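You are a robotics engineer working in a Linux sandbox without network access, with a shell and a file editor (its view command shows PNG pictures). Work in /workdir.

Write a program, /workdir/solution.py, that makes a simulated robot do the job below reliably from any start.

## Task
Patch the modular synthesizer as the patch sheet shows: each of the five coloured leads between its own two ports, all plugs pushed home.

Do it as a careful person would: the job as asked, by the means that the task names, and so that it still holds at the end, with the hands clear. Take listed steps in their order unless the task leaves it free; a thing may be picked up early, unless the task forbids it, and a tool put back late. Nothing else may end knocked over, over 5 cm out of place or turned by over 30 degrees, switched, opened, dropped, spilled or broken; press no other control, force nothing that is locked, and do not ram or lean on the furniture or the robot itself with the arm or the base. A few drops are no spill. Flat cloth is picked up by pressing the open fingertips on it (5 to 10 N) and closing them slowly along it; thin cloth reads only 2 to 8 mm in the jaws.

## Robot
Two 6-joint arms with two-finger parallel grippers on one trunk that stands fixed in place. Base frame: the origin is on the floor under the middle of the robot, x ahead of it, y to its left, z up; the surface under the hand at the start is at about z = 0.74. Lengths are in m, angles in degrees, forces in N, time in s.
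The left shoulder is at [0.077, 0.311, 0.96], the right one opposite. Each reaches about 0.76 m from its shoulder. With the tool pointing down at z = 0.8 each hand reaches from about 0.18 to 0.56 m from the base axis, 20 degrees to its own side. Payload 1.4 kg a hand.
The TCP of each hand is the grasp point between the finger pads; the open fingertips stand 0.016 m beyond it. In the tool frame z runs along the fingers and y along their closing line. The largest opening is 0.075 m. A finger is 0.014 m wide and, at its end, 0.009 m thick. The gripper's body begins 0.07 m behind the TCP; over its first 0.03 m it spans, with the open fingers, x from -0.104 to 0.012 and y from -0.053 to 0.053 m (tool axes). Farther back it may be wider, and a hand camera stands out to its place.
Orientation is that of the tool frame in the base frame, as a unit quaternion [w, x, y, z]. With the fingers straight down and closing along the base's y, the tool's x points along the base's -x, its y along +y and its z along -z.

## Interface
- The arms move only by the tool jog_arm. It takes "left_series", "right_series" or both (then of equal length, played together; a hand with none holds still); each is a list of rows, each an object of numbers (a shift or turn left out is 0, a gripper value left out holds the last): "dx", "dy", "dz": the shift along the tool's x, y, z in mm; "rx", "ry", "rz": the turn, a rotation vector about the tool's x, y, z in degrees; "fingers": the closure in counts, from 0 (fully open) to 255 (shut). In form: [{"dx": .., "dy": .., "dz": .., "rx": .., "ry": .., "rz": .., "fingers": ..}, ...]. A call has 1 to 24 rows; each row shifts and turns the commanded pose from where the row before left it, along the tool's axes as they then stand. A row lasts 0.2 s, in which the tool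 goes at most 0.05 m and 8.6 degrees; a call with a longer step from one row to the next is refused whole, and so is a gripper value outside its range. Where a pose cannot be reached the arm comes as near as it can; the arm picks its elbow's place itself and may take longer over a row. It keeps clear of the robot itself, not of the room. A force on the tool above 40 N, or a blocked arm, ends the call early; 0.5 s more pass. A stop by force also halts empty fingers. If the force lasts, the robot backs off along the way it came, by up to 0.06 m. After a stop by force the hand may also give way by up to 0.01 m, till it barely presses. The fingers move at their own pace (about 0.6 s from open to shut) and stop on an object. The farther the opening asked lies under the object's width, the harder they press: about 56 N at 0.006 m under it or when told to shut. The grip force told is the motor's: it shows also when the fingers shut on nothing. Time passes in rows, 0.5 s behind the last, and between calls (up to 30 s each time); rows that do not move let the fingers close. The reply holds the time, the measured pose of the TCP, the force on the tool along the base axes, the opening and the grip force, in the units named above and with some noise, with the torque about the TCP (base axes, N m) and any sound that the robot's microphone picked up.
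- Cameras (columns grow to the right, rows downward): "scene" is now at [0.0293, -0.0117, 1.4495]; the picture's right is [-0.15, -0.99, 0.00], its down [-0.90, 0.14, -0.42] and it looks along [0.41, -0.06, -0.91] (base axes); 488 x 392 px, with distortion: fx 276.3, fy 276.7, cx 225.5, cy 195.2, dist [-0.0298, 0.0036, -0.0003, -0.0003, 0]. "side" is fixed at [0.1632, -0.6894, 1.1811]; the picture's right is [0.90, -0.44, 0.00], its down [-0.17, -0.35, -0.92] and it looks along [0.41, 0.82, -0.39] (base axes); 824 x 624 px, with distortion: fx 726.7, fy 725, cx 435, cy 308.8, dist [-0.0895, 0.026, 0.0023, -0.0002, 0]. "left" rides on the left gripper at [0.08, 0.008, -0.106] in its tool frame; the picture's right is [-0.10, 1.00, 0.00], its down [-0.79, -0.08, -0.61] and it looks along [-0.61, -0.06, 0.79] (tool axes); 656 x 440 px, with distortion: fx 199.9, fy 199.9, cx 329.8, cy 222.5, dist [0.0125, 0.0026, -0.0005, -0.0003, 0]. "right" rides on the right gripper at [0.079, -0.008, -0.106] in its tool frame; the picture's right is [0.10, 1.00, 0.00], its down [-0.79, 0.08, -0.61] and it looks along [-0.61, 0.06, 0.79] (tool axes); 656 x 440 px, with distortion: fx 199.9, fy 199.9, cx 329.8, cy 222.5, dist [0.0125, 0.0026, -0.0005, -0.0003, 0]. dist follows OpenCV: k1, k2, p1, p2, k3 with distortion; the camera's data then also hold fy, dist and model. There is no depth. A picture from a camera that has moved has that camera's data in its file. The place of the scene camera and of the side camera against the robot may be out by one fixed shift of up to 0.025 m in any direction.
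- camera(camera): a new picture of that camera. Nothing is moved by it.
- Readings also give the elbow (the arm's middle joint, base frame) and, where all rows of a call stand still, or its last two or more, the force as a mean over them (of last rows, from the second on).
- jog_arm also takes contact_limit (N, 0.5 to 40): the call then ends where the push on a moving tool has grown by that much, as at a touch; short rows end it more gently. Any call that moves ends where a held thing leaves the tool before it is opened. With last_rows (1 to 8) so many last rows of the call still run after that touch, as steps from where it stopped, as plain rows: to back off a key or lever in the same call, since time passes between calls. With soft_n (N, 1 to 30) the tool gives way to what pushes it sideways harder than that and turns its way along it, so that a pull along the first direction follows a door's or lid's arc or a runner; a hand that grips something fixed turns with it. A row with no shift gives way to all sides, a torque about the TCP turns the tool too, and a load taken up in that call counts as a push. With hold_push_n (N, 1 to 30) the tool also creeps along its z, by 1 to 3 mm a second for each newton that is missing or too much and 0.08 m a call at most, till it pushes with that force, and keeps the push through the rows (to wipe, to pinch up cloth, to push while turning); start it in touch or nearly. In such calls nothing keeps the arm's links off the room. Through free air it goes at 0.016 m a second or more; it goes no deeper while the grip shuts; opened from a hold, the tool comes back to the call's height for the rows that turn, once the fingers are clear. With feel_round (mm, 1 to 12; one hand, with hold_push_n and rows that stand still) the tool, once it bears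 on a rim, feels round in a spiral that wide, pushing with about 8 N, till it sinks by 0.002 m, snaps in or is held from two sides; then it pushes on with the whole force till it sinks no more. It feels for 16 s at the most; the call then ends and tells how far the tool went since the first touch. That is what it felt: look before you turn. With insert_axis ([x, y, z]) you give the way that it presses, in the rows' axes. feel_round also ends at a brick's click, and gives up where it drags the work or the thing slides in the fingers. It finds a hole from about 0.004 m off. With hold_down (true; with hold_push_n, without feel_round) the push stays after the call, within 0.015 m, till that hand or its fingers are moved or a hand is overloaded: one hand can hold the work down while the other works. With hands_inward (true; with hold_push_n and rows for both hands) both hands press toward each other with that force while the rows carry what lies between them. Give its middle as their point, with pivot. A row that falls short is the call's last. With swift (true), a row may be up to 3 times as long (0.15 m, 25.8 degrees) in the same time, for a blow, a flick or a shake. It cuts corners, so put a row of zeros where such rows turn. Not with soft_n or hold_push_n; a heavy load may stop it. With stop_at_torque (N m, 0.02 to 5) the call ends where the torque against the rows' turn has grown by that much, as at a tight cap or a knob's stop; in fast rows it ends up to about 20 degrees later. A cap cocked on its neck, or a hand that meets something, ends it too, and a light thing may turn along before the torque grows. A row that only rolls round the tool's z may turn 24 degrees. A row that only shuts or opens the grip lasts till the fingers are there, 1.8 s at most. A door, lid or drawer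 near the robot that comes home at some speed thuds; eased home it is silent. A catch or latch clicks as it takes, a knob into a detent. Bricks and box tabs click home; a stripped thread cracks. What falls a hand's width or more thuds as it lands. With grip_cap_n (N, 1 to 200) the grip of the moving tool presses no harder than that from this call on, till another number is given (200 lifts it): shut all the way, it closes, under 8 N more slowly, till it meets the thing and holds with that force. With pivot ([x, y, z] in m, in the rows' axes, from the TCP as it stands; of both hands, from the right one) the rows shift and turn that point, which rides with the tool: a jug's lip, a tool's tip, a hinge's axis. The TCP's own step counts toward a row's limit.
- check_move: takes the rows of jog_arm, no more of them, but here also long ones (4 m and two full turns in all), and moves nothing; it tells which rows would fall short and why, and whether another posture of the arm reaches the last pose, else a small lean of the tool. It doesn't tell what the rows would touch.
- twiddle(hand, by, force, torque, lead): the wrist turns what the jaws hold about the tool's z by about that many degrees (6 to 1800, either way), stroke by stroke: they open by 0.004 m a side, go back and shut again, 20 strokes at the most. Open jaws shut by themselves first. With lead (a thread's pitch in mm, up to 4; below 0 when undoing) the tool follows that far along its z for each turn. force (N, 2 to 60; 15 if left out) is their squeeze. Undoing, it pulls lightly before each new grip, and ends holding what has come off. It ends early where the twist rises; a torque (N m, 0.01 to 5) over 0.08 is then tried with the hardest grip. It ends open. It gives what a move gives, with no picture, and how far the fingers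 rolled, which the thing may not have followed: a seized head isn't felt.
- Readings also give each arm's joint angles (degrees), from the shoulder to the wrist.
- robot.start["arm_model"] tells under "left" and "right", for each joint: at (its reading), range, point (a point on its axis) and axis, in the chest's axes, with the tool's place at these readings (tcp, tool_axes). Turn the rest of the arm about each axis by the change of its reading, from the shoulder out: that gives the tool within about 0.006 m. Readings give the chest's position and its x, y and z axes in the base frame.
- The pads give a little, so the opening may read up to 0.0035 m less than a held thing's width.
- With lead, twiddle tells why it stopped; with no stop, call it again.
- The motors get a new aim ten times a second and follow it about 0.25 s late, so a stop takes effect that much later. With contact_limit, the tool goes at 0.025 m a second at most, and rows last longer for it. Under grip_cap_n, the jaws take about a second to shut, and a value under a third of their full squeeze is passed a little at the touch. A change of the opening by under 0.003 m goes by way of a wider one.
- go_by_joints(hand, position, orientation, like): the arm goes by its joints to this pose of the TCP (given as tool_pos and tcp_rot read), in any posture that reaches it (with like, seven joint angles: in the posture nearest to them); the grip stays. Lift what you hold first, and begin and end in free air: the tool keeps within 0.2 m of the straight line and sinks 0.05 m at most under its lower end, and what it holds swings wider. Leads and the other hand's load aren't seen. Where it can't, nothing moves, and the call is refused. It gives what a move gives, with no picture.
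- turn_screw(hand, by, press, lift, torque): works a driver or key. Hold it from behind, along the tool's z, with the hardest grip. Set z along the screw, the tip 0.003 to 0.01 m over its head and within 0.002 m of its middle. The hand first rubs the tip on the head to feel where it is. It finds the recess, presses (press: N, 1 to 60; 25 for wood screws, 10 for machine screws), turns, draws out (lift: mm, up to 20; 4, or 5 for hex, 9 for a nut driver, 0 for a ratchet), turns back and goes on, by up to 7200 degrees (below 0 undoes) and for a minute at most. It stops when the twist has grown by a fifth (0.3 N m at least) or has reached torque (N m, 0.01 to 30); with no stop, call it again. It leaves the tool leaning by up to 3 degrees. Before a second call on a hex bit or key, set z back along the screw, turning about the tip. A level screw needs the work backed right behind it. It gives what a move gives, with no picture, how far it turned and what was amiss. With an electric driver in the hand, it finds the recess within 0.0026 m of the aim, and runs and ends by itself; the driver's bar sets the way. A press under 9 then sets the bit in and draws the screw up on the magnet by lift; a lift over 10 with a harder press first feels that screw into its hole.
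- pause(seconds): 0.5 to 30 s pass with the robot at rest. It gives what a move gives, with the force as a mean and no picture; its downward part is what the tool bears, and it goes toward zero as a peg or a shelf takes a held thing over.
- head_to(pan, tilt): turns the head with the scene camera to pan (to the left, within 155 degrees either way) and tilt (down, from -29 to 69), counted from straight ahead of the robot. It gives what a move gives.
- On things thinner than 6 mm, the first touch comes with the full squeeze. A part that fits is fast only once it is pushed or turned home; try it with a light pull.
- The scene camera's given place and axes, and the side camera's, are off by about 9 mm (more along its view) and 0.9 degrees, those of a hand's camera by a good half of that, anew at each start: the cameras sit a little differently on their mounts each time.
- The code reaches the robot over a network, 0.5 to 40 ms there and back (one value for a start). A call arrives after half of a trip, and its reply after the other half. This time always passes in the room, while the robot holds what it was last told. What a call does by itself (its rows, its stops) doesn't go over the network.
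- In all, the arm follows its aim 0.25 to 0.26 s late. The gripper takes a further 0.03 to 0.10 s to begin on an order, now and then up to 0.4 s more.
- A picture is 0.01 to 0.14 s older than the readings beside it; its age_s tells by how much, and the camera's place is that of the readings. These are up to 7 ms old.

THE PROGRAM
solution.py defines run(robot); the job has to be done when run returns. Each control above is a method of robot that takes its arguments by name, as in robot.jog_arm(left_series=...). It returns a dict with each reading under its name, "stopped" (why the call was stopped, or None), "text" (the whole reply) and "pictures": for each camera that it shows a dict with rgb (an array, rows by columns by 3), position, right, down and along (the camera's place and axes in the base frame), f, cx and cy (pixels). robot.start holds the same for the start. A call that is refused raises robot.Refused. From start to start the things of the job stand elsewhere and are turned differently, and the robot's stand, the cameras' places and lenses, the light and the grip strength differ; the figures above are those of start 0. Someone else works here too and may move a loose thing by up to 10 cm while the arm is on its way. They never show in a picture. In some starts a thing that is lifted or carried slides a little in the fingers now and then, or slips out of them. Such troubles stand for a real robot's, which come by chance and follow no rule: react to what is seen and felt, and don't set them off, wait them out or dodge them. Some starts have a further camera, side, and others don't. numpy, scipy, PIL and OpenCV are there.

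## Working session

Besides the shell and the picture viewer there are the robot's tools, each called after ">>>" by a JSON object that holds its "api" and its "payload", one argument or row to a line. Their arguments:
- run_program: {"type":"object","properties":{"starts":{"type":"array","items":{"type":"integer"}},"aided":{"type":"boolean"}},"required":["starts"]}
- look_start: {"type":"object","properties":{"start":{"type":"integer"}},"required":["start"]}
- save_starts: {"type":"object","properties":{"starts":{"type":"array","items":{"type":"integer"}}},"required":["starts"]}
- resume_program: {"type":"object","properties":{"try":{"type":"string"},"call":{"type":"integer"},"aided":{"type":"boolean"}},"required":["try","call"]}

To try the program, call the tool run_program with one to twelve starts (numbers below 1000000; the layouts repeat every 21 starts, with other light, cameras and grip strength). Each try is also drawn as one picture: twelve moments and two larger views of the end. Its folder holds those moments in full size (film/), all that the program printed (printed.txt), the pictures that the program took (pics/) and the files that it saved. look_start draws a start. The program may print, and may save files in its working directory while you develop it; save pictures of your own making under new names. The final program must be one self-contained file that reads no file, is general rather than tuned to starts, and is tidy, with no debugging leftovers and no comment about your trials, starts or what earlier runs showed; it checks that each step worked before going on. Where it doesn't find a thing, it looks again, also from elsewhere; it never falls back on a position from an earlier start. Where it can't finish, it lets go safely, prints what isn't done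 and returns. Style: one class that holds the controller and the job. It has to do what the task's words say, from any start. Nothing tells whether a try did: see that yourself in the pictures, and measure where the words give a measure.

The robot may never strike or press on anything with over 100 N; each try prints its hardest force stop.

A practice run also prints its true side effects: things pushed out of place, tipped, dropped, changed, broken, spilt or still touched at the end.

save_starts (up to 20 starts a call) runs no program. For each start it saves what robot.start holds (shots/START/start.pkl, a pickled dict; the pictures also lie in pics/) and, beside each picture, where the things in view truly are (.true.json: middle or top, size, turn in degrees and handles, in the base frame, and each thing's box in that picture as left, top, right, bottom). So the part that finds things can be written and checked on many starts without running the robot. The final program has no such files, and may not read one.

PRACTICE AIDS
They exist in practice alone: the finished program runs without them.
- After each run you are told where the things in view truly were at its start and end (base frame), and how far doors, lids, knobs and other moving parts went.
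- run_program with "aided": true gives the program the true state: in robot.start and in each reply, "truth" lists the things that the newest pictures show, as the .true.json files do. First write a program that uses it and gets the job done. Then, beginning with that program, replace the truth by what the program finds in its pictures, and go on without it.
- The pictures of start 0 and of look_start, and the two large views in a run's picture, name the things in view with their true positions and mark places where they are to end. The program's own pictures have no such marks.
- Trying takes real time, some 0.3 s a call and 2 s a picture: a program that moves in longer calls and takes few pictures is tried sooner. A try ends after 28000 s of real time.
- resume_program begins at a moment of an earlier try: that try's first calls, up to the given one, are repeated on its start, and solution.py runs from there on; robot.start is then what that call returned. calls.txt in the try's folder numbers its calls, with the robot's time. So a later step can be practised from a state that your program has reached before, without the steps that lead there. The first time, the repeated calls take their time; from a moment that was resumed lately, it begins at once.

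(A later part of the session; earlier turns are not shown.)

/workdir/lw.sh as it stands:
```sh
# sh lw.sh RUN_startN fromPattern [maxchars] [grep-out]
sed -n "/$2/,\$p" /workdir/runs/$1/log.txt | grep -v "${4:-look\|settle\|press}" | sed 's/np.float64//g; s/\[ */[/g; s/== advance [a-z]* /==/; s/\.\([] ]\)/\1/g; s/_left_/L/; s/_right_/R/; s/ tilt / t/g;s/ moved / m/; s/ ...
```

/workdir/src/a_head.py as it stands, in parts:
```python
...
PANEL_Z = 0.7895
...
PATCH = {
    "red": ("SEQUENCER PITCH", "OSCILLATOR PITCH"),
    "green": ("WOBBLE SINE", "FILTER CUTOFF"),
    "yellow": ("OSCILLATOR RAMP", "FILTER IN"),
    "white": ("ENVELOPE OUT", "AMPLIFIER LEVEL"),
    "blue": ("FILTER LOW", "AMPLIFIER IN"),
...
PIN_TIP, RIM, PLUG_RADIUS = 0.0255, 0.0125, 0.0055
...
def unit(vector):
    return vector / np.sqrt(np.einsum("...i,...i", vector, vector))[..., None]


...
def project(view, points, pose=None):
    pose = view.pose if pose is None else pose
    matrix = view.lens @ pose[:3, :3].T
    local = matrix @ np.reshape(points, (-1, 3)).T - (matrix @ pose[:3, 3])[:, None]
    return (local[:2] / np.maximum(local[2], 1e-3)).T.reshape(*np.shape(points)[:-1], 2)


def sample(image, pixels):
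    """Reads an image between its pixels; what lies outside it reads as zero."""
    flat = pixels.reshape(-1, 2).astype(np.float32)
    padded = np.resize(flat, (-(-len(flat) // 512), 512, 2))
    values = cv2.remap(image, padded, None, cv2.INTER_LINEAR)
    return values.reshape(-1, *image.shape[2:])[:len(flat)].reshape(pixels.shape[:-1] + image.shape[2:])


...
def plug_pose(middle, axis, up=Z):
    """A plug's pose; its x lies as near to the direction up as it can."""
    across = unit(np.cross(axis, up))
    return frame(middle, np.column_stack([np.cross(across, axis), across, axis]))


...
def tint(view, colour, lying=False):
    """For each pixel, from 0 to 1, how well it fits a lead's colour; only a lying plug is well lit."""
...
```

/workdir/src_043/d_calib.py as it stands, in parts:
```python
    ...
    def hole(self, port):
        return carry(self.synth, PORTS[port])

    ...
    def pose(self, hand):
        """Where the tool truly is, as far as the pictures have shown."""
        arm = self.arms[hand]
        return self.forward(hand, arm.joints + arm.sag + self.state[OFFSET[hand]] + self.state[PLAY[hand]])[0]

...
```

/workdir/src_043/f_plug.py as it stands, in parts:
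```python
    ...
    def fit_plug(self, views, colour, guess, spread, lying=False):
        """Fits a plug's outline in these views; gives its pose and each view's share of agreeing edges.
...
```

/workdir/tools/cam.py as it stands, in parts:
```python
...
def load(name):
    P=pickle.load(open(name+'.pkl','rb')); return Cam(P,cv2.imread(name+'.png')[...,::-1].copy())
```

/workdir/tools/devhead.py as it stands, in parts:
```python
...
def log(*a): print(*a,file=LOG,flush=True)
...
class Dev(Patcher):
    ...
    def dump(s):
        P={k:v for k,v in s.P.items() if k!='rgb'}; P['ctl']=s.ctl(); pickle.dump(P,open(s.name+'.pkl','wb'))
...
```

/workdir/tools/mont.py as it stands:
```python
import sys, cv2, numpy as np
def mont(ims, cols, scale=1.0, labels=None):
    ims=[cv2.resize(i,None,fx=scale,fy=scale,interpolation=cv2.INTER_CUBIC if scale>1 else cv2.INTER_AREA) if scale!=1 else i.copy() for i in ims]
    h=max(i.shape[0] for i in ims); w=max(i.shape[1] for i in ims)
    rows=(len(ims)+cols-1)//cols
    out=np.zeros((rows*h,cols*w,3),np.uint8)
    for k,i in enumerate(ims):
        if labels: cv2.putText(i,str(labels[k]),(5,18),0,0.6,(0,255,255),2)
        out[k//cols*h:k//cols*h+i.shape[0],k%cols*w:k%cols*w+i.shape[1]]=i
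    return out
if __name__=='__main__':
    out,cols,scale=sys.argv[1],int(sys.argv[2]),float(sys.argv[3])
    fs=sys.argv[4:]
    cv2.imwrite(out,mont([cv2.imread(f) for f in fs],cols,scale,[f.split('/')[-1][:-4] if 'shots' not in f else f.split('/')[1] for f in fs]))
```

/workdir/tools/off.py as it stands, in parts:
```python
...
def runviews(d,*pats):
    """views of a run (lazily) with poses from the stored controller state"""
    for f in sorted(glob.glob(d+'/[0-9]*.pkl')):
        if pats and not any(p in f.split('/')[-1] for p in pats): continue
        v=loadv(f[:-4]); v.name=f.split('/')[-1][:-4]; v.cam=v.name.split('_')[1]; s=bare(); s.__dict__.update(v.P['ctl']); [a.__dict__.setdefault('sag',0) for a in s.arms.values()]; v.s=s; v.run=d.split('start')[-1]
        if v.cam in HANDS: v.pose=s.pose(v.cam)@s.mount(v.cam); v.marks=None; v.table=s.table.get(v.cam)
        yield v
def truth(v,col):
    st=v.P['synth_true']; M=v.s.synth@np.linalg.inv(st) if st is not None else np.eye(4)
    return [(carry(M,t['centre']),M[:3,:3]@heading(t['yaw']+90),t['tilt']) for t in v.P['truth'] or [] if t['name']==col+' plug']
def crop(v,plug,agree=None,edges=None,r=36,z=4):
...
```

```bash
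cd /workdir; sh lw.sh 044_start171 "laid yellow" 7000 "look\|settle\|press\|lying\|hanging\|drawn\|peck\|refind"
```

```text
laid yellow|==550 794.6|== withdraw green 550 794.6|grasp left 0.0099 [2.9 0 12.8] 59.9| block 562 row 1 (left hand): | > 562 heard: pop|==563 807.0|rehang True [0.33 0.06 1.08 -35 27 0 ]|rehang True [0.32 0.04 1.08 -15 27 0 ]|catch [52 70 29]|catch [66 76 26]|grasp right 0.0099 [2.8 -0 13.1] 60.1|==591 861.6|held left [4.3 -0.3 11.8] 61.6|held right [3.1 0.3 11.5] 60.8|held left [4.6 -0.1 12.4] 61.6|held left [4.7 -0.1 12.6] 61.6|hole left True 1| block 607 row 5 (left hand): | > 607 heard: snap|plugged green left|==612 886.6|held right [3 0.4 11.5] 60.8|held right [2.7 0.5 11.4] 60.8|hole right True 5| block 652 row 5 (right hand):|grasp right 0.0095 [2.2 0 13.5] 59.6| block 662 row 7 (right hand):|grasp right 0.0096 [2.8 -0 12.9] 59.8| block 671 row 7 (right hand):| block 676 row 1 (right hand):|SETBACK 677 the green plug did not go home in FILTER CUTOFF|==684 955.4|== withdraw green 684 955.4|grasp left 0.0095 [2.8 -0 12.6] 60.1| block 695 row 1 (left hand): | > 696 heard: pop|==697 969.3|==701 975.2|rehang True [0.31 0.03 1.08 -5 27 0 ]|catch [66 78 30]|grasp right 0.0094 [4.9 0 13 ] 56.3|==718 1013.6|held left [4.7 -0.2 11.9] 60.7|held right [0.6 0.4 13.2] 60.0|held left [4.9 -0.2 12 ] 60.7|held left [6.2 -0.2 12.5] 60.7|hole left True 5|SETBACK 769 the green plug came out of WOBBLE SINE|==775 1075.1|held left [6.3 -0.3 10.7] 60.6|held right [-0 0.4 13.7] 61.5|held left [6.4 -0.2 10.5] 60.6|held left [6.8 -0.2 10.3] 60.6|hole left True 1| block 790 row 5 (left hand): | > 790 heard: snap|plugged green left|==795 1096.2|held right [0.1 0.3 13.4] 61.5|held right [0.2 0.3 13.4] 61.5|hole right True 1| block 807 row 5 (right hand):|grasp right 0.0096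 [2.6 -0 12.3] 59.8| block 817 row 7 (right hand):|grasp right 0.0097 [2.6 0 12.5] 59.9| block 827 row 7 (right hand):| block 832 row 1 (right hand):|SETBACK 834 the green plug did not go home in FILTER CUTOFF|==841 1139.8|== withdraw green 841 1139.8|grasp left 0.0099 [4.1 0 12.6] 60.1| block 852 row 1 (left hand): | > 852 heard: pop|==854 1153.7|==858 1159.6|rehang True [0.32 0.04 1.08 -15 27 0 ]|rehang True [0.36 0.07 1.08 -65 27 0 ]|rehang True [0.32 0.05 1.08 -15 27 0 ]|catch [52 72 33]|grasp right 0.0098 [3.2 -0 12.4] 60.0|==892 1239.7|held left [5.6 -0.3 11.8] 60.8|held right [4 0.3 13.3] 59.4|held left [5.8 -0.1 11.7] 60.8|held left [5.8 -0.2 11.7] 60.7|hole left True 1| block 908 row 5 (left hand): |grasp left 0.0098 [2.6 -0 12.8] 59.8| block 918 row 7 (left hand): | > 918 heard: snap|plugged green left|==923 1274.6|held right [4.2 0.2 13.4] 59.4|held right [3.9 0.1 13.9] 59.4|hole right True 1| block 935 row 5 (right hand):| > 935 heard: snap|plugged green right|==941 1293.1|chosen left 180 0 20 0.35 [376 66] 123|grasp left 0.0099 [1.7 0 12.7] 109.9|==953 1309.1|catch [52 62 38]|grasp right 0.0099 [3.2 0 12.9] 66.5|==970 1338.8|==975 1348.5|rehang True [0.34 -0.07 1.08 5 27 0 ]|catch [-52 73 -33]|grasp left 0.0096 [4.2 -0 12.6] 60.2|==992 1386.4|held left [0.8 -0.4 14.4] 60.3|held right [3.4 0.3 13.2] 65.6|held left [0.8 -0.4 14.2] 60.3|held left [0.8 -0.3 14.2] 60.3|hole left True 1| block 1006 row 5 (left hand): |grasp left 0.0094 [2.7 0 10.9] 59.9| > 1016 heard: snap|plugged yellow left|==1021 1418.8|held right [2.5 0.3 12.7] 65.6|held right [2.4 0.3 12.9] 65.6|hole right True 1| block 1033 row 5 (right hand):|grasp right 0.0098 [1.1 0 13.4] 59.2| block 1043 row 7 (right hand):|grasp right 0.0098 [0.9 0 12.9] 59.5| block 1053 row 7 (right hand):| block 1058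 row 1 (right hand):|SETBACK 1060 the yellow plug did not go home in FILTER IN|==1067 1463.5|== withdraw yellow 1067 1463.5|grasp left 0.0096 [3.1 0 13.2] 60.0| > 1079 heard: pop|==1080 1476.5|==1084 1482.2|catch [52 62 48]|grasp right 0.0098 [2.9 0 12.9] 58.2|==1095 1501.3|held left [5.4 -0.3 13.3] 61.5|held right [3.5 0.2 14.6] 63.7|held left [5.6 -0.3 13.3] 61.5|held left [5.6 -0.3 13.3] 61.5|hole left True 2| block 1119 row 5 (left hand): | > 1119 heard: snap|plugged yellow left|==1124 1533.7|held right [3.3 0.3 14.7] 63.7|held right [3.3 0.2 14.6] 63.7|hole right True 3| block 1149 row 5 (right hand):|grasp right 0.0095 [1.7 0 12.6] 59.6| block 1160 row 2 (right hand):|grasp right 0.0097 [1.2 0 12.6] 59.5| block 1170 row 7 (right hand):|SETBACK 1177 the yellow plug did not go home in FILTER IN|==1184 1590.4|== withdraw yellow 1184 1590.4|grasp left 0.0095 [4 -0 12.3] 60.0| block 1195 row 1 (left hand): | block 1196 row 3 (left hand): | > 1197 heard: pop|==1198 1605.6|==1202 1611.2|catch [52 63 47]|grasp right 0.0096 [2.7 -0 13.9] 58.4|==1211 1628.5|held left [4 -0.3 11.9] 61.3|held right [3.1 0.4 15.6] 59.8|held left [3.9 -0.4 12 ] 61.3|held left [3.9 -0.3 11.9] 61.3|hole left True 1| block 1229 row 2 (left hand): | > 1229 heard: snap|plugged yellow left|==1234 1655.8|held right [3 0.4 15.9] 59.8|held right [2.9 0.3 16.3] 59.8|hole right True 5| block 1268 row 5 (right hand):|grasp right 0.0094 [2.3 -0 12.5] 59.8| block 1278 row 7 (right hand):|grasp right 0.0099 [2.4 -0 13 ] 59.7| block 1288 row 7 (right hand):| block 1294 row 1 (right hand):|SETBACK 1296 the yellow plug did not go home in FILTER IN|==1303 1722.0|== withdraw yellow 1303 1722.0|grasp left 0.0095 [3.2 0 12.9] 59.8| > 1316 heard: pop|==1317 1735.3|==1321 1741.0|catch [52 62 48]|catch [66 76 45]|grasp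 right 0.0097 [2.6 -0 13 ] 60.0|==1338 1769.1|held left [6.2 -0.3 12 ] 61.1|held right [4.1 0.4 12 ] 60.7|held left [5.7 -0.2 12 ] 61.1|held left [5.8 -0.2 12.2] 61.1|hole left True 1| block 1352 row 5 (left hand): | > 1352 heard: snap|plugged yellow left|==1357 1792.4|held right [4 0.3 11.9] 60.7|held right [4 0.1 12.1] 60.7|hole right True 1| block 1370 row 5 (right hand):|grasp right 0.0094 [1.7 0 13.1] 59.5| block 1380 row 7 (right hand):|grasp right 0.0095 [2.3 -0 12.8] 59.8| block 1390 row 7 (right hand):|SETBACK 1396 the yellow plug did not go home in FILTER IN|==1403 1833.8|== withdraw yellow 1403 1833.8|grasp left 0.0098 [3.3 0 12.2] 60.1| block 1414 row 1 (left hand): | block 1415 row 3 (left hand): | > 1416 heard: pop|==1417 1849.0|==1421 1854.7|catch [52 63 46]|grasp right 0.0097 [3.1 0 13 ] 57.8|==1431 1873.0|held left [4.7 -0.3 12 ] 60.8|held right [2.9 0.3 15.8] 55.9|held left [5 -0.3 12.2] 60.8|held left [5.2 -0.2 12.1] 60.8|hole left True 1| > 1446 heard: snap|plugged yellow left|laid yellow|==1456 1900.8|chosen right 0 0 20 0.07 [375 23] 98|grasp right 0.0099 [1.2 0 11.7] -70.3|==1466 1917.4|rehang True [0.4 -0 1.19 5 75 0 ]|catch [-52 76 -39]|grasp left 0.0094 [2.5 -0 12.5] 59.8|==1489 1962.3|==1494 1984.6|catch [52 60 13]|grasp right 0.0097 [3 0 13.3] 59.7|==1504 1998.8|held left [-2.4 -0.3 12.8] 64.9|held right [3.8 0.3 12.6] 60.7|held left [-2.9 -0.3 13 ] 64.9|held left [-2.9 -0.4 13.3] 64.9|hole left True 2| block 1522 row 5 (left hand): | > 1522 heard: snap|plugged blue left|==1527 2025.7|held right [3.8 0.4 12.6] 60.7|held right [3.9 0.4 12.6] 60.7|hole right True 1| block 1538 row 5 (right hand):| > 1538 heard: snap|plugged blue right|== check 1544 2042.4|checked 9|R
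```

```bash
cd /workdir; for s in 172 178 180; do echo "# $s"; sh lw.sh 044_start$s "RISES" 1500 "look\|press\|lying\|RISES\|hanging"; done; ls runs/044_start172/*setback*.png runs/044_start171/*setback*.png
```

```text
# 172
== withdraw blue 482 694.2| > 485 left hand out of reach, approached as far as the arm can: row 2 (row 2: the arm would meet the other a| > 487 left hand out of reach, approached as far as the arm can: row 1 (row 1: the arm would meet the other a| > 489 left hand out of reach, approached as far as the arm can: row 1 (row 1: the arm would meet the other a| > 491 left hand out of reach, approached as far as the arm can: row 1 (row 1: the arm would meet the other a| > 493 left hand out of reach, approached as far as the arm can: row 1 (row 1: the arm would meet the other a| > 495 left hand out of reach, approached as far as the arm can: row 1 (row 1: the arm would meet the other a| settle left [-35.2 38.3 38.9] -> [-32.2 41.8 34.9] 8|grasp left 0.0 MISSED|SETBACK 497 the blue plug does not stand in FILTER LOW| drawn left [0 -1 -1]|== withdraw blue 507 716.9| settle right [-0.2 -1.6 2.9] -> [-1.6 -0.9 -1 ] 4|grasp right 0.0096 [1.7 -0 14.1] 59.9| > 520 heard: pop| > 522 right hand out of reach, approached as far as the arm can: row 9 (row 9: the arm would meet the other |laid blue|== withdraw yellow 529 746.5| settle left [-0.9 -0.5 2.6] -> [0.3 -0.5 0.2] 2|grasp left 0.0096 [3.9 0 12.6] 59.9| block 541 row 1 (left hand): | > 541 heard: pop|== withdraw yellow 542 759.2| settle right [-3.3 -1 -1.6] -> [-0.7 0.1 -1.3] 4|grasp right 0.0098 [2 -0 12.9] 59.6| > 557 heard: pop| drawn right [1 1 1]|laid yellow|==569 796.6|== withdraw green 569 796.6| settle left [-3.3 -0.2 -2.2] -> [-2.

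# 178
== withdraw blue 429 639.1| > 432 left hand out of reach, approached as far as the arm can: row 2 (row 2: the arm would meet the other a| > 433 left hand out of reach, approached as far as the arm can: row 1 (row 1: the arm would meet the other a| > 434 left hand out of reach, approached as far as the arm can: row 1 (row 1: the arm would meet the other a| > 435 left hand out of reach, approached as far as the arm can: row 1 (row 1: the arm would meet the other a| > 436 left hand out of reach, approached as far as the arm can: row 1 (row 1: the arm would meet the other a| > 437 left hand out of reach, approached as far as the arm can: row 1 (row 1: the arm would meet the other a| settle left [-33.8 40.8 57 ] -> [-33.9 40.7 56.9] 4|grasp left 0.0004 MISSED|SETBACK 438 the blue plug does not stand in FILTER LOW| > 442 left hand out of reach, approached as far as the arm can: row 1 (row 1: the arm would meet the other a| drawn left [2 6 -0]| > 443 the left forearm leant on something, up to 9 N| > 444 the left forearm leant on something, up to 8 N| > 445 the left forearm leant on something, up to 10 N|== withdraw blue 446 654.9| settle right [-4.4 -0.3 0.6] -> [-2.8 -0.4 -1.5] 4|grasp right 0.0097 [0.7 -0 14.5] 59.3| > 459 heard: pop| > 461 right hand out of reach, approached as far as the arm can: row 9 (row 9: the arm would meet the other |laid blue|== withdraw yellow 468 684.4| settle left [-0.4 -1.7 1.9] -> [0.1 -0.2 -0.2] 1|grasp left 0.0096 [3.4 0 12.7] 60.0| block 479 row 1

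# 180
==510 718.3|== withdraw blue 510 718.3| > 514 left hand out of reach, approached as far as the arm can: row 1 (row 1: the arm would meet the other a| > 515 left hand out of reach, approached as far as the arm can: row 1 (row 1: the arm would meet the other a| > 516 left hand out of reach, approached as far as the arm can: row 1 (row 1: the arm would meet the other a| > 517 left hand out of reach, approached as far as the arm can: row 1 (row 1: the arm would meet the other a| > 518 left hand out of reach, approached as far as the arm can: row 1 (row 1: the arm would meet the other a| settle left [-26 14.9 5 ] -> [-25.9 14.9 5.2] 4|grasp left 0.0001 MISSED|SETBACK 519 the blue plug does not stand in FILTER LOW|SETBACK 521 the blue plug does not stand in FILTER LOW| > 525 left hand out of reach, approached as far as the arm can: row 1 (row 1: the arm would meet the other a| drawn left [2 -4 -2]|==530 734.8|chosen right 0 0 20 -0.01 [367 -228] -89|refind 118R536 [0.41] m4.8 [4.1 -1.1 -3.6] t90/71| settle right [1.6 2.6 2.4] -> [-0.9 -0.5 0 ] 1|grasp right 0.01 [-0.6 -0 11.2] -70.1|==540 749.5| > 569 heard: pop|catch [-52 53 8]|refind 133L578 [0.52] m1.0 [-2.5 0.5 0.7] t14/16| settle left [-0.4 -1.2 3.3] -> [-0.1 -0.5 -0.6] 1|grasp left 0.0101 [3.3 0 12.5] 64.6|==580 819.5|==584 839.6|catch [85 64 -24]|refind 136R592 [0.31] m3.4 [-1 0.7 1.6] t26/27| settle right [-4.4 0.2 3.6] -> [0 0.8 0.4] 1|grasp right 0.0101 [4.2 0 12.5] 57.2|==594 855.0|refind 138R598 [0.37 0.3 ] m3.9 [-1.6 0

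runs/044_start171/122_side_setback.png
runs/044_start171/123_scene_setback.png
runs/044_start171/134_side_setback.png
runs/044_start171/135_scene_setback.png
runs/044_start171/142_side_setback.png
runs/044_start171/143_scene_setback.png
runs/044_start171/182_side_setback.png
runs/044_start171/183_scene_setback.png
runs/044_start171/194_side_setback.png
runs/044_start171/195_scene_setback.png
runs/044_start171/206_side_setback.png
runs/044_start171/207_scene_setback.png
runs/044_start171/220_side_setback.png
runs/044_start171/221_scene_setback.png
runs/044_start172/111_side_setback.png
runs/044_start172/112_scene_setback.png
```

```bash
cd /workdir; sed -n '/^== advance yellow 1021/,/SETBACK 1060/p' runs/044_start171/log.txt | grep -v look | cut -c1-150; grep -n "^ *103[0-4]\|^ *104[1-4]" runs/044_start171/calls.txt | cut -c1-400; ls runs/044_start171 | grep -v "png\|pkl"
```

```text
== advance yellow 1021 1418.8
refind 180_right_1023 [0.54] moved 1.1 err [0.6 0.  1.4] tilt 0/2
held right [ 2.5  0.3 12.7] 65.6
refind 181_right_1025 [0.54] moved 0.5 err [1.2 0.6 0.7] tilt 1/2
held right [ 2.4  0.3 12.9] 65.6
  settle right [ 0.7 -0.3 -2.1] -> [-0.3  1.4 -0.2] 4
  peck [0. 0.] [-0.1 -0.6 -1.6]
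  press 8 [-1.2  2.2 -9.2]
hole right True 1
  block 1033 row 5 (right hand):
  press 18 [ 0.   1.  -9.9]
  press 4 [ -0.9   1.  -11.5]
  press 0 [  0.3   1.5 -10. ]
  settle right [-0.6  1.1 -5. ] -> [-0.7 -1.6 -1.8] 4
grasp right 0.0098 [ 1.1  0.  13.4] 59.2
  block 1043 row 7 (right hand):
  press 18 [ -0.3   0.4 -12.1]
  press 4 [ -0.8   0.1 -13.4]
  press 0 [ -0.1  -0.1 -11.6]
  settle right [-2.2 -0.6 -4.9] -> [-0.8 -1.  -2.2] 4
grasp right 0.0098 [ 0.9  0.  12.9] 59.5
  block 1053 row 7 (right hand):
  press 18 [ -0.2   1.7 -12.8]
  press 4 [ -0.9   1.5 -14. ]
  press 0 [ -0.9   1.8 -12.7]
  press -3 [  0.    1.8 -11.8]
  press -7 [ 0.8  1.2 -9.6]
  block 1058 row 1 (right hand):
  press -11 [ -0.3  -0.5 -11.1]
  press -14 [48.5  3.9 95.1]
SETBACK 1060 the yellow plug did not go home in FILTER IN
1030:1030 1426.7 s jog_arm
1031:1031 1428.0 s jog_arm
1032:1032 1429.1 s jog_arm
1033:1033 1431.1 s jog_arm
1034:1034 1431.9 s jog_arm
1041:1041 1438.7 s jog_arm
1042:1042 1439.7 s jog_arm
1043:1043 1442.1 s jog_arm
1044:1044 1442.9 s jog_arm
calls.txt
film
log.txt
pics
printed.txt
solution.py
```

```bash
cd /workdir; cat > tools/pushes.py <<'EOF'
import sys,glob,re,collections
C=collections.Counter()
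for run in sys.argv[1:]:
  for d in sorted(glob.glob(f'/workdir/runs/{run}_start*')):
    try: L=open(d+'/log.txt').read().split('\n')
    except: continue
    out=[]; h='?'
    for i,l in enumerate(L):
        if l.startswith('hole'): h=l.split()[1][0]
        m=re.match(r'  press (18|22) \[(.*)\]',l)
        if m:
            prev=' '.join(L[i-3:i]); prev=prev[prev.rfind('press'):] if 'press' in prev else prev
            b=re.search(r'block \d+ row (\d)',prev); sn='snap' in prev
            C[(h,m[1],b[1] if b else '-',sn)]+=1
            if not sn: out.append(f"{h}{m[1]}b{b[1] if b else '-'}:{m[2].split()[-1]}")
    print(d[-12:],' '.join(out))
for k in sorted(C): print(k,C[k])
EOF
python tools/pushes.py 037 039 042 043 044
```

```text
037_start101 r18b5:-12.1
037_start102 r18b5:-9.
037_start103 r18b5:-9.8 r18b5:-8.6
037_start104 l18b-:-16.6
/037_start85 r18b5:-9.2
/037_start86 l18b5:-9.6
/037_start88 r18b5:-9.4
/037_start90 r18b5:-10.2 r18b5:-10.5
/037_start92 
/037_start93 
/037_start97 l18b5:-7.8 l18b5:-8.1 l18b6:-12.2
/037_start99 r18b5:-9.7
039_start105 
039_start108 l18b5:-10.4 l18b5:1.5 l18b5:1.2 l18b5:1.1 l18b5:-7.7
039_start110 l18b5:-9.4 l18b5:-9.2
039_start112 l18b5:-9.5
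039_start113 r18b5:-11.8
039_start115 l18b5:-10.2 r18b6:-9. r18b5:-11.6
039_start116 
039_start117 
039_start119 r18b5:-10.5 r18b5:-11.7 r18b5:-11.2
039_start121 
042_start157 l18b5:-9.3 r18b5:-11.
042_start158 r18b5:-10.6
042_start159 l18b5:-10.1 l18b5:-7.8 r18b-:-14.7
042_start160 r18b5:-9. r18b5:-9.5
042_start161 l18b5:-7.8
042_start162 r18b5:-11.4 r18b5:-11.1
042_start163 
042_start169 
043_start164 r18b5:-9.6 r18b-:-16.3 r22b2:-9.8 r18b-:-17. r22b2:-10.8 r18b-:-18.7 r22b2:-12.
043_start165 r18b5:-10.1 r18b5:-9. r18b-:-16.7 r22b2:-9.8 r18b-:-18.7 r22b2:-11.8 r18b6:-12. l18b5:-9.5 l18b5:-8.2 r18b5:-9.7 r18b7:-13.4 r18b7:-14.5 l18b5:-9.8
043_start166 r18b5:-10. r18b6:-8.4 r18b6:-8.5 r18b6:-7.6 r18b5:-9.9
043_start167 r18b5:-11.1 r18b7:-12.4 r18b7:-13.5 r18b6:-8.3 r18b5:-9.9 l18b-:-11.6 l22b-:-14.9 l18b-:-8.2 l22b-:-8.2 l18b-:-7.9 l22b-:-7.8 l18b-:-7.2 l22b-:-6.6 l18b-:-6.1 l22b-:-6.1 l18b-:-5.7 l22b-:-5.5 l18b-:-7.7 l22b-:-7.3 l18b-:-7.8 l22b-:-7.3 l18b-:-7.5 l22b-:-7.8 l18b-:-8.3 l22b-:-8.2 l18b-:-8.1 l22b-:-7.8 l18b-:-7.9 l22b-:-7.7 l18b-:-7.9 l22b-:-8.1 l18b-:-7.6 l22b-:-7.9 l18b-:-7.2 l22b-:-7.
043_start168 l18b5:-8.6 r18b-:-14.8 r22b2:-6.6 r18b6:-6. r18b-:-12.4 r22b2:-4.1 r18b-:-12.2 r22b2:-4.1 r18b-:-13.2 r22b2:-3.6 r18b-:-12.1 r22b2:-2.8 l18b-:-17.6 r18b5:-4.4 r18b-:-18.3 r22b2:-9. r18b-:-20.2 r22b-:-23.5 r18b-:-19.2 r22b2:-10.3 l18b5:-7.9 l18b7:-9.4 l18b7:-11.6
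043_start170 r18b-:-15.1 l18b5:-9.
044_start171 l18b-:-16.4 r18b5:-6.9 r18b5:-9.2 r18b5:-10.9 r18b7:-12.7 r18b7:-13.4 l18b-:-18.4 l22b-:-26.8 r18b5:-10.5 r18b7:-11.2 r18b7:-11.5 l18b5:-10.4 l18b5:-10. r18b5:-9.9 r18b7:-12.1 r18b7:-12.8 r18b5:-8.7 r18b-:-19.5 r22b2:-12.5 r18b7:-13.8 l18b-:-16. r18b5:-10.5 r18b7:-11.8 r18b7:-13.3 r18b5:-11. r18b7:-11.8 r18b7:-12.4
044_start172 l18b5:-8.5 r18b5:-10.7 r18b-:-15.5 r22b2:-12.7 l18b5:-10.8
044_start173 
044_start174 r18b5:-10.2 r18b5:-10.6
044_start175 r18b5:-9.
044_start176 r18b5:-12.3 l18b5:-11.4
044_start177 r18b5:-9.8
044_start178 r18b5:-7.3 r18b6:-10.1 r18b-:-16.4 r22b2:-11.5 r18b5:-8. r18b6:-10.8 r18b5:-8. r18b-:-14.2
044_start179 
044_start180 l18b-:-16.4 l22b2:-9.7 l18b5:-8.7 r18b-:-14.6
('l', '18', '-', False) 21
('l', '18', '-', True) 15
('l', '18', '5', False) 28
('l', '18', '5', True) 210
('l', '18', '6', False) 1
('l', '18', '6', True) 16
('l', '18', '7', False) 2
('l', '18', '7', True) 10
('l', '22', '-', False) 16
('l', '22', '-', True) 1
('l', '22', '2', False) 1
('l', '22', '2', True) 3
('r', '18', '-', False) 20
('r', '18', '-', True) 29
('r', '18', '5', False) 46
('r', '18', '5', True) 162
('r', '18', '6', False) 9
('r', '18', '6', True) 33
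('r', '18', '7', False) 15
('r', '18', '7', True) 9
('r', '22', '-', False) 1
('r', '22', '-', True) 1
('r', '22', '2', False) 15
('r', '22', '2', True) 3
```

```bash
cd /workdir; grep -rh "was blocked" runs/0[23]*/log.txt runs/0[23]*/printed.txt 2>/dev/null | cut -c1-330 | sed 's/^ *//' | head -8; echo; grep -h -A1 -B3 "was blocked" runs/028*/log.txt | cut -c1-150 | head -40
```

```text
STOP 114 stopped in row 11 (left hand): the arm was blocked; the commanded pose is now the measured one
> 114 stopped in row 11 (left hand): the arm was blocked; the commanded pose is now the measured one
STOP 84 stopped in row 1 (left hand): the arm was blocked; the commanded pose is now the measured one
STOP 187 stopped in row 1 (left hand): the arm was blocked (hand on something outside); the commanded pose is now the measured one
STOP 77 stopped in row 1 (left hand): the arm was blocked (hand on something outside); the commanded pose is now the measured one
STOP 108 stopped in row 1 (left hand): the arm was blocked; the commanded pose is now the measured one
STOP 109 stopped in row 4 (left hand): the arm was blocked; the commanded pose is now the measured one
STOP 110 stopped in row 4 (left hand): the arm was blocked; the commanded pose is now the measured one

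down [-2.4  1.9 -1.3]
0  test [-2.3 -0.1 -2.4]
0.002 [-1.7  2.8 -2.1] test [-1.8  1.7 -5.7]
  STOP 112 stopped in row 1 (left hand): the arm was blocked; the commanded pose is now the measured one
pr 19 [ 0.2 -0.5 -8.2] p 66.5 r 0.7 [-1.  1.  2.] 0.807 7
--
  > 145 heard: snap
pr 11 [ -0.1  -1.5 -16.8] p 60.4 r -0.1 [ 0.  1. 10.] 0.802 1
rest [  1.7  -0.  -13.3] p 60.0 r -0.1 [-5. -1.  0.] 0.802 0
  STOP 151 stopped in row 1 (left hand): the arm was blocked; the commanded pose is now the measured one
  > 152 heard: pop
```

View /workdir/runs/044_start171/182_side_setback.png

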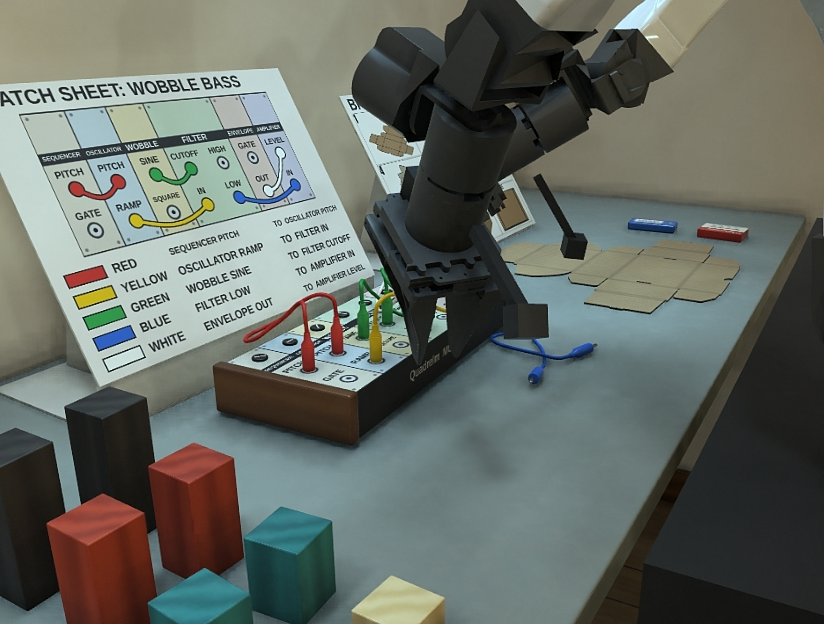

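```bash
cd /workdir; cat tools/off.py; cat v/m.py; ls runs/044_start174/*.png | tail -8; ls runs/044_start179/*.png | tail -8
```

```text
import sys,glob,pickle,json,time,numpy as np,cv2
sys.path.insert(0,'/workdir/tools')
from mont import mont
np.set_printoptions(precision=4,suppress=True,linewidth=200)
exec(''.join(open(f).read() for f in sorted(glob.glob('/workdir/src/[a-y]_*.py'))))
TEX=draw_panel()
def loadv(name):
    P=pickle.load(open(name+'.pkl','rb')); P['rgb']=cv2.imread(name+'.png')[...,::-1].copy(); v=make_view(P); v.P=P; return v
def bare():
    s=Patcher.__new__(Patcher); s.texture=TEX; return s
def show(rgb,g=0.7): return np.ascontiguousarray((255*rgb.clip(0,1)**g).astype(np.uint8)[...,::-1])
def fmt(t): return f"{(t[:3]*1000).round(1)} {np.degrees(t[3:]).round(2)}"
class Rb: pass
def fresh(start):
    r=Rb(); r.start=pickle.load(open(f'/workdir/shots/{start}/start.pkl','rb')); return Patcher(r)
def runviews(d,*pats):
    """views of a run (lazily) with poses from the stored controller state"""
    for f in sorted(glob.glob(d+'/[0-9]*.pkl')):
        if pats and not any(p in f.split('/')[-1] for p in pats): continue
        v=loadv(f[:-4]); v.name=f.split('/')[-1][:-4]; v.cam=v.name.split('_')[1]; s=bare(); s.__dict__.update(v.P['ctl']); [a.__dict__.setdefault('sag',0) for a in s.arms.values()]; v.s=s; v.run=d.split('start')[-1]
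        if v.cam in HANDS: v.pose=s.pose(v.cam)@s.mount(v.cam); v.marks=None; v.table=s.table.get(v.cam)
        yield v
def truth(v,col):
    st=v.P['synth_true']; M=v.s.synth@np.linalg.inv(st) if st is not None else np.eye(4)
    return [(carry(M,t['centre']),M[:3,:3]@heading(t['yaw']+90),t['tilt']) for t in v.P['truth'] or [] if t['name']==col+' plug']
def crop(v,plug,agree=None,edges=None,r=36,z=4):
    px,n=outline(v,plug[:3,3],plug[:3,2]); c=np.round(project(v,plug[:3,3])).astype(int)
    im=cv2.copyMakeBorder(show(v.rgb),200,200,200,200,0)[c[1]+200-r-12:c[1]+200+r+12,c[0]+200-r:c[0]+200+r]
    if im.shape[:2]!=(2*r+24,2*r): return np.zeros(((2*r+24)*z,2*r*z,3),np.uint8)
    im=cv2.resize(im,None,fx=z,fy=z,interpolation=cv2.INTER_CUBIC)
    for k,p in enumerate(px):
        q=((p-c+(r,r+12)+.5)*z-.5).round().astype(int); cv2.circle(im,tuple(map(int,q)),1,(0,255,0) if agree is None or agree[k]>.25 else (255,0,255),-1)
    return im[::-1,::-1].copy()
import cv2,numpy as np,glob,sys
sys.path.insert(0,'/workdir/tools')
from mont import mont
d='/workdir/runs/'+sys.argv[1]+'/'
fs=sum([sorted(glob.glob(d+p+'*.png')) for p in sys.argv[2:]],[])
ims=[cv2.resize(cv2.imread(f),(600,420),interpolation=cv2.INTER_AREA) for f in fs]
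ims=[i[::-1,::-1].copy() if '_left_' in f or '_right_' in f else i for i,f in zip(ims,fs)]
im=mont(ims,2 if len(ims)<5 else 3,1 if len(ims)<5 else 0.85,[f.split('/')[-1][:-4] for f in fs])
cv2.imwrite('/workdir/v/a.png',(255*(im/255)**0.7).astype(np.uint8))
runs/044_start174/100_right_469.png
runs/044_start174/101_side_doneblue.png
runs/044_start174/102_left_492.png
runs/044_start174/103_right_493.png
runs/044_start174/104_left_495.png
runs/044_start174/105_right_496.png
runs/044_start174/106_side_checked.png
runs/044_start174/film.png
runs/044_start179/090_right_430.png
runs/044_start179/091_side_doneblue.png
runs/044_start179/092_left_446.png
runs/044_start179/093_right_447.png
runs/044_start179/094_left_449.png
runs/044_start179/095_right_450.png
runs/044_start179/096_side_checked.png
runs/044_start179/film.png
```

```bash
cd /workdir; cat > tools/rise0.py <<'EOF'
exec(open('/workdir/tools/off.py').read())
ims=[]
for d,ns,col,port in (('044_start174',('102_','103_','104_','105_'),'green','WOBBLE SINE'),('044_start179',('092_','093_','094_','095_'),'red','SEQUENCER PITCH'),('044_start179',('092_','093_','094_','095_'),'green','WOBBLE SINE')):
    for v in runviews('/workdir/runs/'+d,*ns):
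        s=v.s; m=s.hole(port)+RIM*Z; P=plug_pose(m,-Z,unit(m-v.pose[:3,3])); ims.append(crop(v,P,r=26,z=4))
cv2.imwrite('/workdir/v/a.png',np.vstack([np.hstack(ims[i:i+4]) for i in (0,4,8)]))
EOF
timeout 200 python tools/rise0.py
```

```text
(no output)
```

View /workdir/v/a.png

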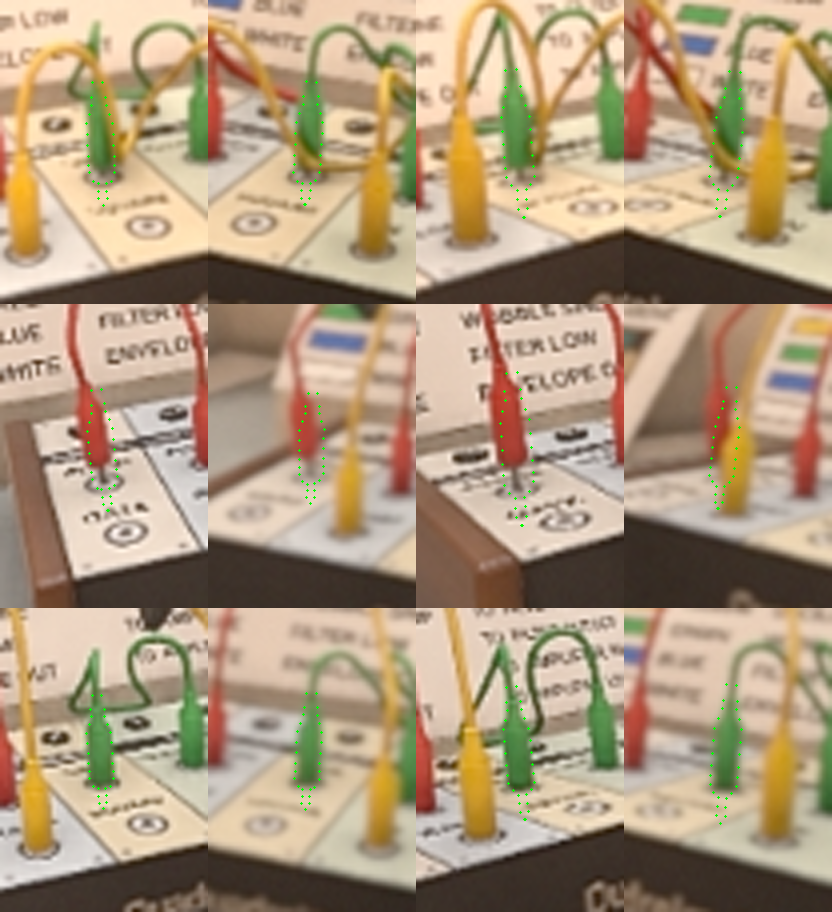

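```bash
cd /workdir; cat > tools/rise1.py <<'EOF'
exec(open('/workdir/tools/off.py').read())
import re
out=[]
for d in sys.argv[2:]:
  d='/workdir/runs/'+d; txt=open(d+'/log.txt').read()
  for k,blk in enumerate(re.findall(r'== check(.*?)checked',txt,re.S)):
    names=[m[0] for m in re.findall(r'look (\S+) (\d+)',blk)]
    for v in runviews(d,*names):
        s=v.s
        for col in PATCH:
            for port in PATCH[col]:
                hole=s.hole(port); tz=[p[0] for p in truth(v,col) if np.linalg.norm((p[0]-hole)[:2])<0.008]
                res=[]
                for up in (0,0.005,0.010):
                    m=hole+(RIM+up)*Z
                    P,(q,)=s.fit_plug([v],col,plug_pose(m,-Z,unit(m-v.pose[:3,3])),[0.0003,0.0005+0.1*up,0.001,0.02+4*up,0.02])
                    res+=[P[2,3]-hole[2]-RIM,q]
                toward=unit((v.pose[:3,3]-hole)*(1,1,0)); dye=tint(v,col)
                prof=sample(dye,project(v,hole+0.0055*toward+np.outer(np.arange(0,0.021,0.001),Z)))
                out.append((d.split('/')[-1],k,v.name,col,port,tz[0][2]-PANEL_Z-RIM if tz else None,res,prof))
pickle.dump(out,open(sys.argv[1],'wb'))
EOF
nproc; time (for s in 171 172 173 174 175 176 177 178 179 180; do echo $s; done | xargs -P 4 -I{} timeout 500 python tools/rise1.py /tmp/rise_{}.pkl 044_start{})
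cat > tools/rise2.py <<'EOF'
import pickle,glob,collections,numpy as np
G=collections.defaultdict(list)
for f in sorted(glob.glob('/tmp/rise_*.pkl')):
    for r in pickle.load(open(f,'rb')): G[r[0],r[1],r[4]].append(r)
rows=[]
for k,rs in G.items():
    tz=[r[5] for r in rs if r[5] is not None]; tz=np.median(tz) if tz else None
    R=np.array([r[6] for r in rs]); home=R[:,1]; high=R[:,[3,5]].max(1); seen=np.maximum(home,high)>0.25
    rows.append(((high-home)[seen].mean() if seen.any() else 9,k,tz,home,high))
rows.sort(key=lambda r:-r[0]); print(len(rows))
for r in rows[:24]: print(round(r[0],3),r[1][0][-3:],r[1][1],r[1][2],None if r[2] is None else round(1000*r[2],1),(100*r[3]).astype(int),(100*r[4]).astype(int))
EOF
python tools/rise2.py
```

```text
2
180
9 171 0 FILTER CUTOFF None [8 7 6 6 9 6 9 9] [11  9 12 10 10  9 12 11]
9 171 1 FILTER IN None [8 7 9 8] [11 10  9  8]
9 172 0 FILTER CUTOFF None [7 9 6 8 7 3 9 9] [ 9 10 11  9 11  7 12 11]
9 173 0 FILTER CUTOFF None [ 8  8 10  8 11  2 10  8] [12  7 10 11 13  5 11 11]
9 175 0 OSCILLATOR PITCH None [11  8 11 15  8  9  9  8] [16 11 14 12 11 12 12 12]
9 176 0 OSCILLATOR PITCH None [ 5 11  7  8  8  6  9] [12  8 10 10 12 10 13]
9 177 0 FILTER IN None [8 7 6 6 7 7 6 7] [ 9 13 10 11 13 16 10 13]
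9 178 0 FILTER CUTOFF None [6 4 6 6 7 2 9 5] [10  9 10  7 10  5 16  9]
9 180 0 AMPLIFIER IN None [ 3 11  6  5  5  5  7  7] [ 6  8  9  9  8  7  6 10]
0.412 179 0 SEQUENCER PITCH 10.0 [28 21 33 17] [73 67 75 48]
0.106 174 0 WOBBLE SINE 5.0 [28 31 36 26] [33 39 50 42]
0.083 173 1 AMPLIFIER LEVEL 0.0 [32 34 47 28] [55 38 46 35]
0.077 174 0 AMPLIFIER LEVEL 0.0 [31 42 36 12] [44 45 44 22]
0.053 180 1 AMPLIFIER LEVEL 0.0 [44 32 35 11] [41 50 35 18]
0.051 176 1 AMPLIFIER LEVEL 0.0 [32 37 37 39] [36 51 36 41]
0.045 177 1 AMPLIFIER LEVEL 0.0 [26 29 41 23] [36 36 41 25]
0.044 171 1 AMPLIFIER LEVEL 0.0 [59 36 40 41] [45 51 51 47]
0.04 179 0 AMPLIFIER LEVEL 0.0 [39 31 31 22] [34 35 37 34]
0.024 171 0 AMPLIFIER LEVEL 0.0 [51 36 45 41 41 41 49 30] [42 44 41 51 46 43 41 46]
0.02 178 0 AMPLIFIER LEVEL 0.0 [36 28 37 24 42 27 37 37] [39 45 39 25 42 22 36 35]
0.014 178 1 ENVELOPE OUT 0.0 [56 34 49 42] [54 47 50 35]
0.013 174 0 ENVELOPE OUT 0.0 [44 39 53 51] [54 39 56 42]
0.01 178 1 AMPLIFIER LEVEL 0.0 [39 36 42 16] [39 38 42 17]
0.008 180 0 AMPLIFIER LEVEL 0.0 [26 36 32 51 43 39 32 40] [41 46 37 41 36 38 29 38]
real	1m59.110s
user	3m39.197s
sys	0m1.447s
```

```bash
cd /workdir; cat > tools/rise2.py <<'EOF'
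import pickle,glob,collections,numpy as np
G=collections.defaultdict(list)
for f in sorted(glob.glob('/tmp/rise_*.pkl')):
    for r in pickle.load(open(f,'rb')): G[r[0],r[1],r[4],r[3]].append(r)
D=collections.defaultdict(list)
for k,rs in G.items():
    tz=[r[5] for r in rs if r[5] is not None]; tz=round(200*np.median(tz)) if tz else None
    R=np.array([r[6] for r in rs])[:,1::2]; m=R[:4].mean(0); m8=R.mean(0)
    D[k[3]=='white',k[2] if k[3]=='white' else '',tz].append((m[1]-m[0],m[2]-m[0],R[:4].max(),m8[1:].max()-m8[0]))
for k,v in D.items(): v=np.array(v); print(k,len(v),'mean',v.mean(0).round(2),'max',v.max(0).round(2),'min',v.min(0).round(2))
EOF
python tools/rise2.py; grep -c "heard: pop" runs/03[79]_*/log.txt runs/042_*/log.txt | grep -v ":0"; grep -h "heard" runs/04[234]_*/log.txt | sed 's/.*heard/heard/' | sort | uniq -c
```

```text
(False, '', 0) 133 mean [-0.12 -0.22  0.66 -0.12] max [-0.01 -0.1   0.8  -0.01] min [-0.23 -0.38  0.46 -0.23]
(False, '', None) 9 mean [0.01 0.02 0.13 0.02] max [0.03 0.04 0.17 0.05] min [ 0.   -0.    0.1   0.01]
(True, 'ENVELOPE OUT', 0) 18 mean [-0.05 -0.13  0.58 -0.05] max [ 0.01 -0.07  0.66  0.01] min [-0.1  -0.2   0.52 -0.1 ]
(True, 'AMPLIFIER LEVEL', 0) 18 mean [ 0.   -0.02  0.49  0.  ] max [0.08 0.06 0.6  0.08] min [-0.07 -0.11  0.39 -0.09]
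(False, '', 1) 1 mean [0.11 0.02 0.5  0.11] max [0.11 0.02 0.5  0.11] min [0.11 0.02 0.5  0.11]
(False, '', 2) 1 mean [0.17 0.41 0.76 0.41] max [0.17 0.41 0.76 0.41] min [0.17 0.41 0.76 0.41]
     53 heard: pop
    284 heard: snap
     23 heard: thud
```

```bash
cd /workdir; for f in runs/03[79]_*/log.txt runs/04[24]_*/log.txt; do grep -v "look\|settle\|press\|peck\|hanging\|lying\|refind" $f | grep -B2 -A1 "thud" | cut -c1-60 | tr '\n' '|' | sed "s#^#${f:5:12} #"; grep -q thud $f && echo; done | cut -c1-520
```

```text
037_start85/ == advance blue 474 671.3|SETBACK 476 the left hand lost its plug|  > 479 heard: thud|== advance blue 485 684.9|
039_start108 SETBACK 666 the white plug or the panel has shifted|== advance white 672 972.5|  > 674 heard: thud|  drawn left [-1. -0. -1.]|
042_start157 FAULT regrip|== advance red 54 92.9|  > 56 heard: thud|  drawn right [-4. -0. -2.]|
042_start158 FAULT regrip|== advance white 366 639.6|  > 368 heard: thud|  drawn right [-1.  1. -0.]|
042_start159 FAULT regrip|== advance red 59 98.3|  > 61 heard: thud|  drawn right [ 1.  1. -0.]|--|== advance blue 502 832.7|SETBACK 510 the right hand lost its plug|  > 516 heard: thud|== advance blue 518 858.2|
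042_start160 grasp right 0.0099 [ 2.4 -0.  12.6] 59.3|== advance red 117 218.1|  > 120 heard: thud|  drawn left [-4.  1. -2.]|--|FAULT regrip|== advance green 230 386.4|  > 232 heard: thud|  drawn right [ 0.  0. -0.]|--|FAULT regrip|== advance blue 543 897.8|  > 545 heard: thud|  drawn left [-3.  3. -4.]|
042_start161 FAULT regrip|== advance green 158 263.1|  > 160 heard: thud|  drawn right [-2. -0. -2.]|--|FAULT regrip|== advance yellow 263 427.1|  > 265 heard: thud|  drawn left [ 2. -1.  0.]|
042_start162 FAULT regrip|== advance red 54 94.2|  > 56 heard: thud|  drawn right [-3. -1. -2.]|--|FAULT regrip|== advance blue 448 741.7|  > 450 heard: thud|  drawn left [ 1. -1.  1.]|
042_start163 FAULT regrip|== advance white 380 662.2|  > 382 heard: thud|  drawn right [-1.  2. -1.]|
042_start169 FAULT regrip|== advance green 171 288.6|  > 173 heard: thud|  drawn right [-1.  0. -1.]|--|FAULT regrip|== advance yellow 277 453.3|  > 279 heard: thud|  drawn left [ 4. -0.  0.]|
044_start171 grasp right 0.0098 [ 3.4  0.  12.5] 60.3|  > 502 heard: pop|  > 505 heard: thud|  drawn left [-0.  0.  0.]|--|grasp right 0.0094 [ 3.3 -0.  12.4] 60.2|  > 538 heard: pop|  > 541 heard: thud|  drawn left [ 0. -1. -0.]|
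044_start173 grasp right 0.0096 [ 3.2  0.  13.2] 60.1|  > 424 heard: pop|  > 427 heard: thud|  drawn left [ 2. -1. -1.]|--|  block 461 row 1 (right hand):|  > 463 heard: pop|  > 466 heard: thud|  drawn right [-1. -0. -1.]|
044_start175 SETBACK 278 the white plug or the panel has shifted|== advance white 284 438.6|  > 286 heard: thud|  drawn left [ 0. -1. -1.]|--|  > 477 heard: pop|== advance red 478 698.6|  > 507 heard: thud|rehang True [  0.33   0.05   1.09 -35.    27.     0.  ]|--|grasp right 0.01 [ 3.7  0.  12. ] 64.3|== advance yellow 643 926.6|  > 646 heard: thud|  drawn left [ 0. -0. -0.]|
044_start176 grasp right 0.0096 [ 2.1  0.  13.1] 59.7|  > 498 heard: pop|  > 501 heard: thud|  drawn left [-4.  1. -2.]|
```

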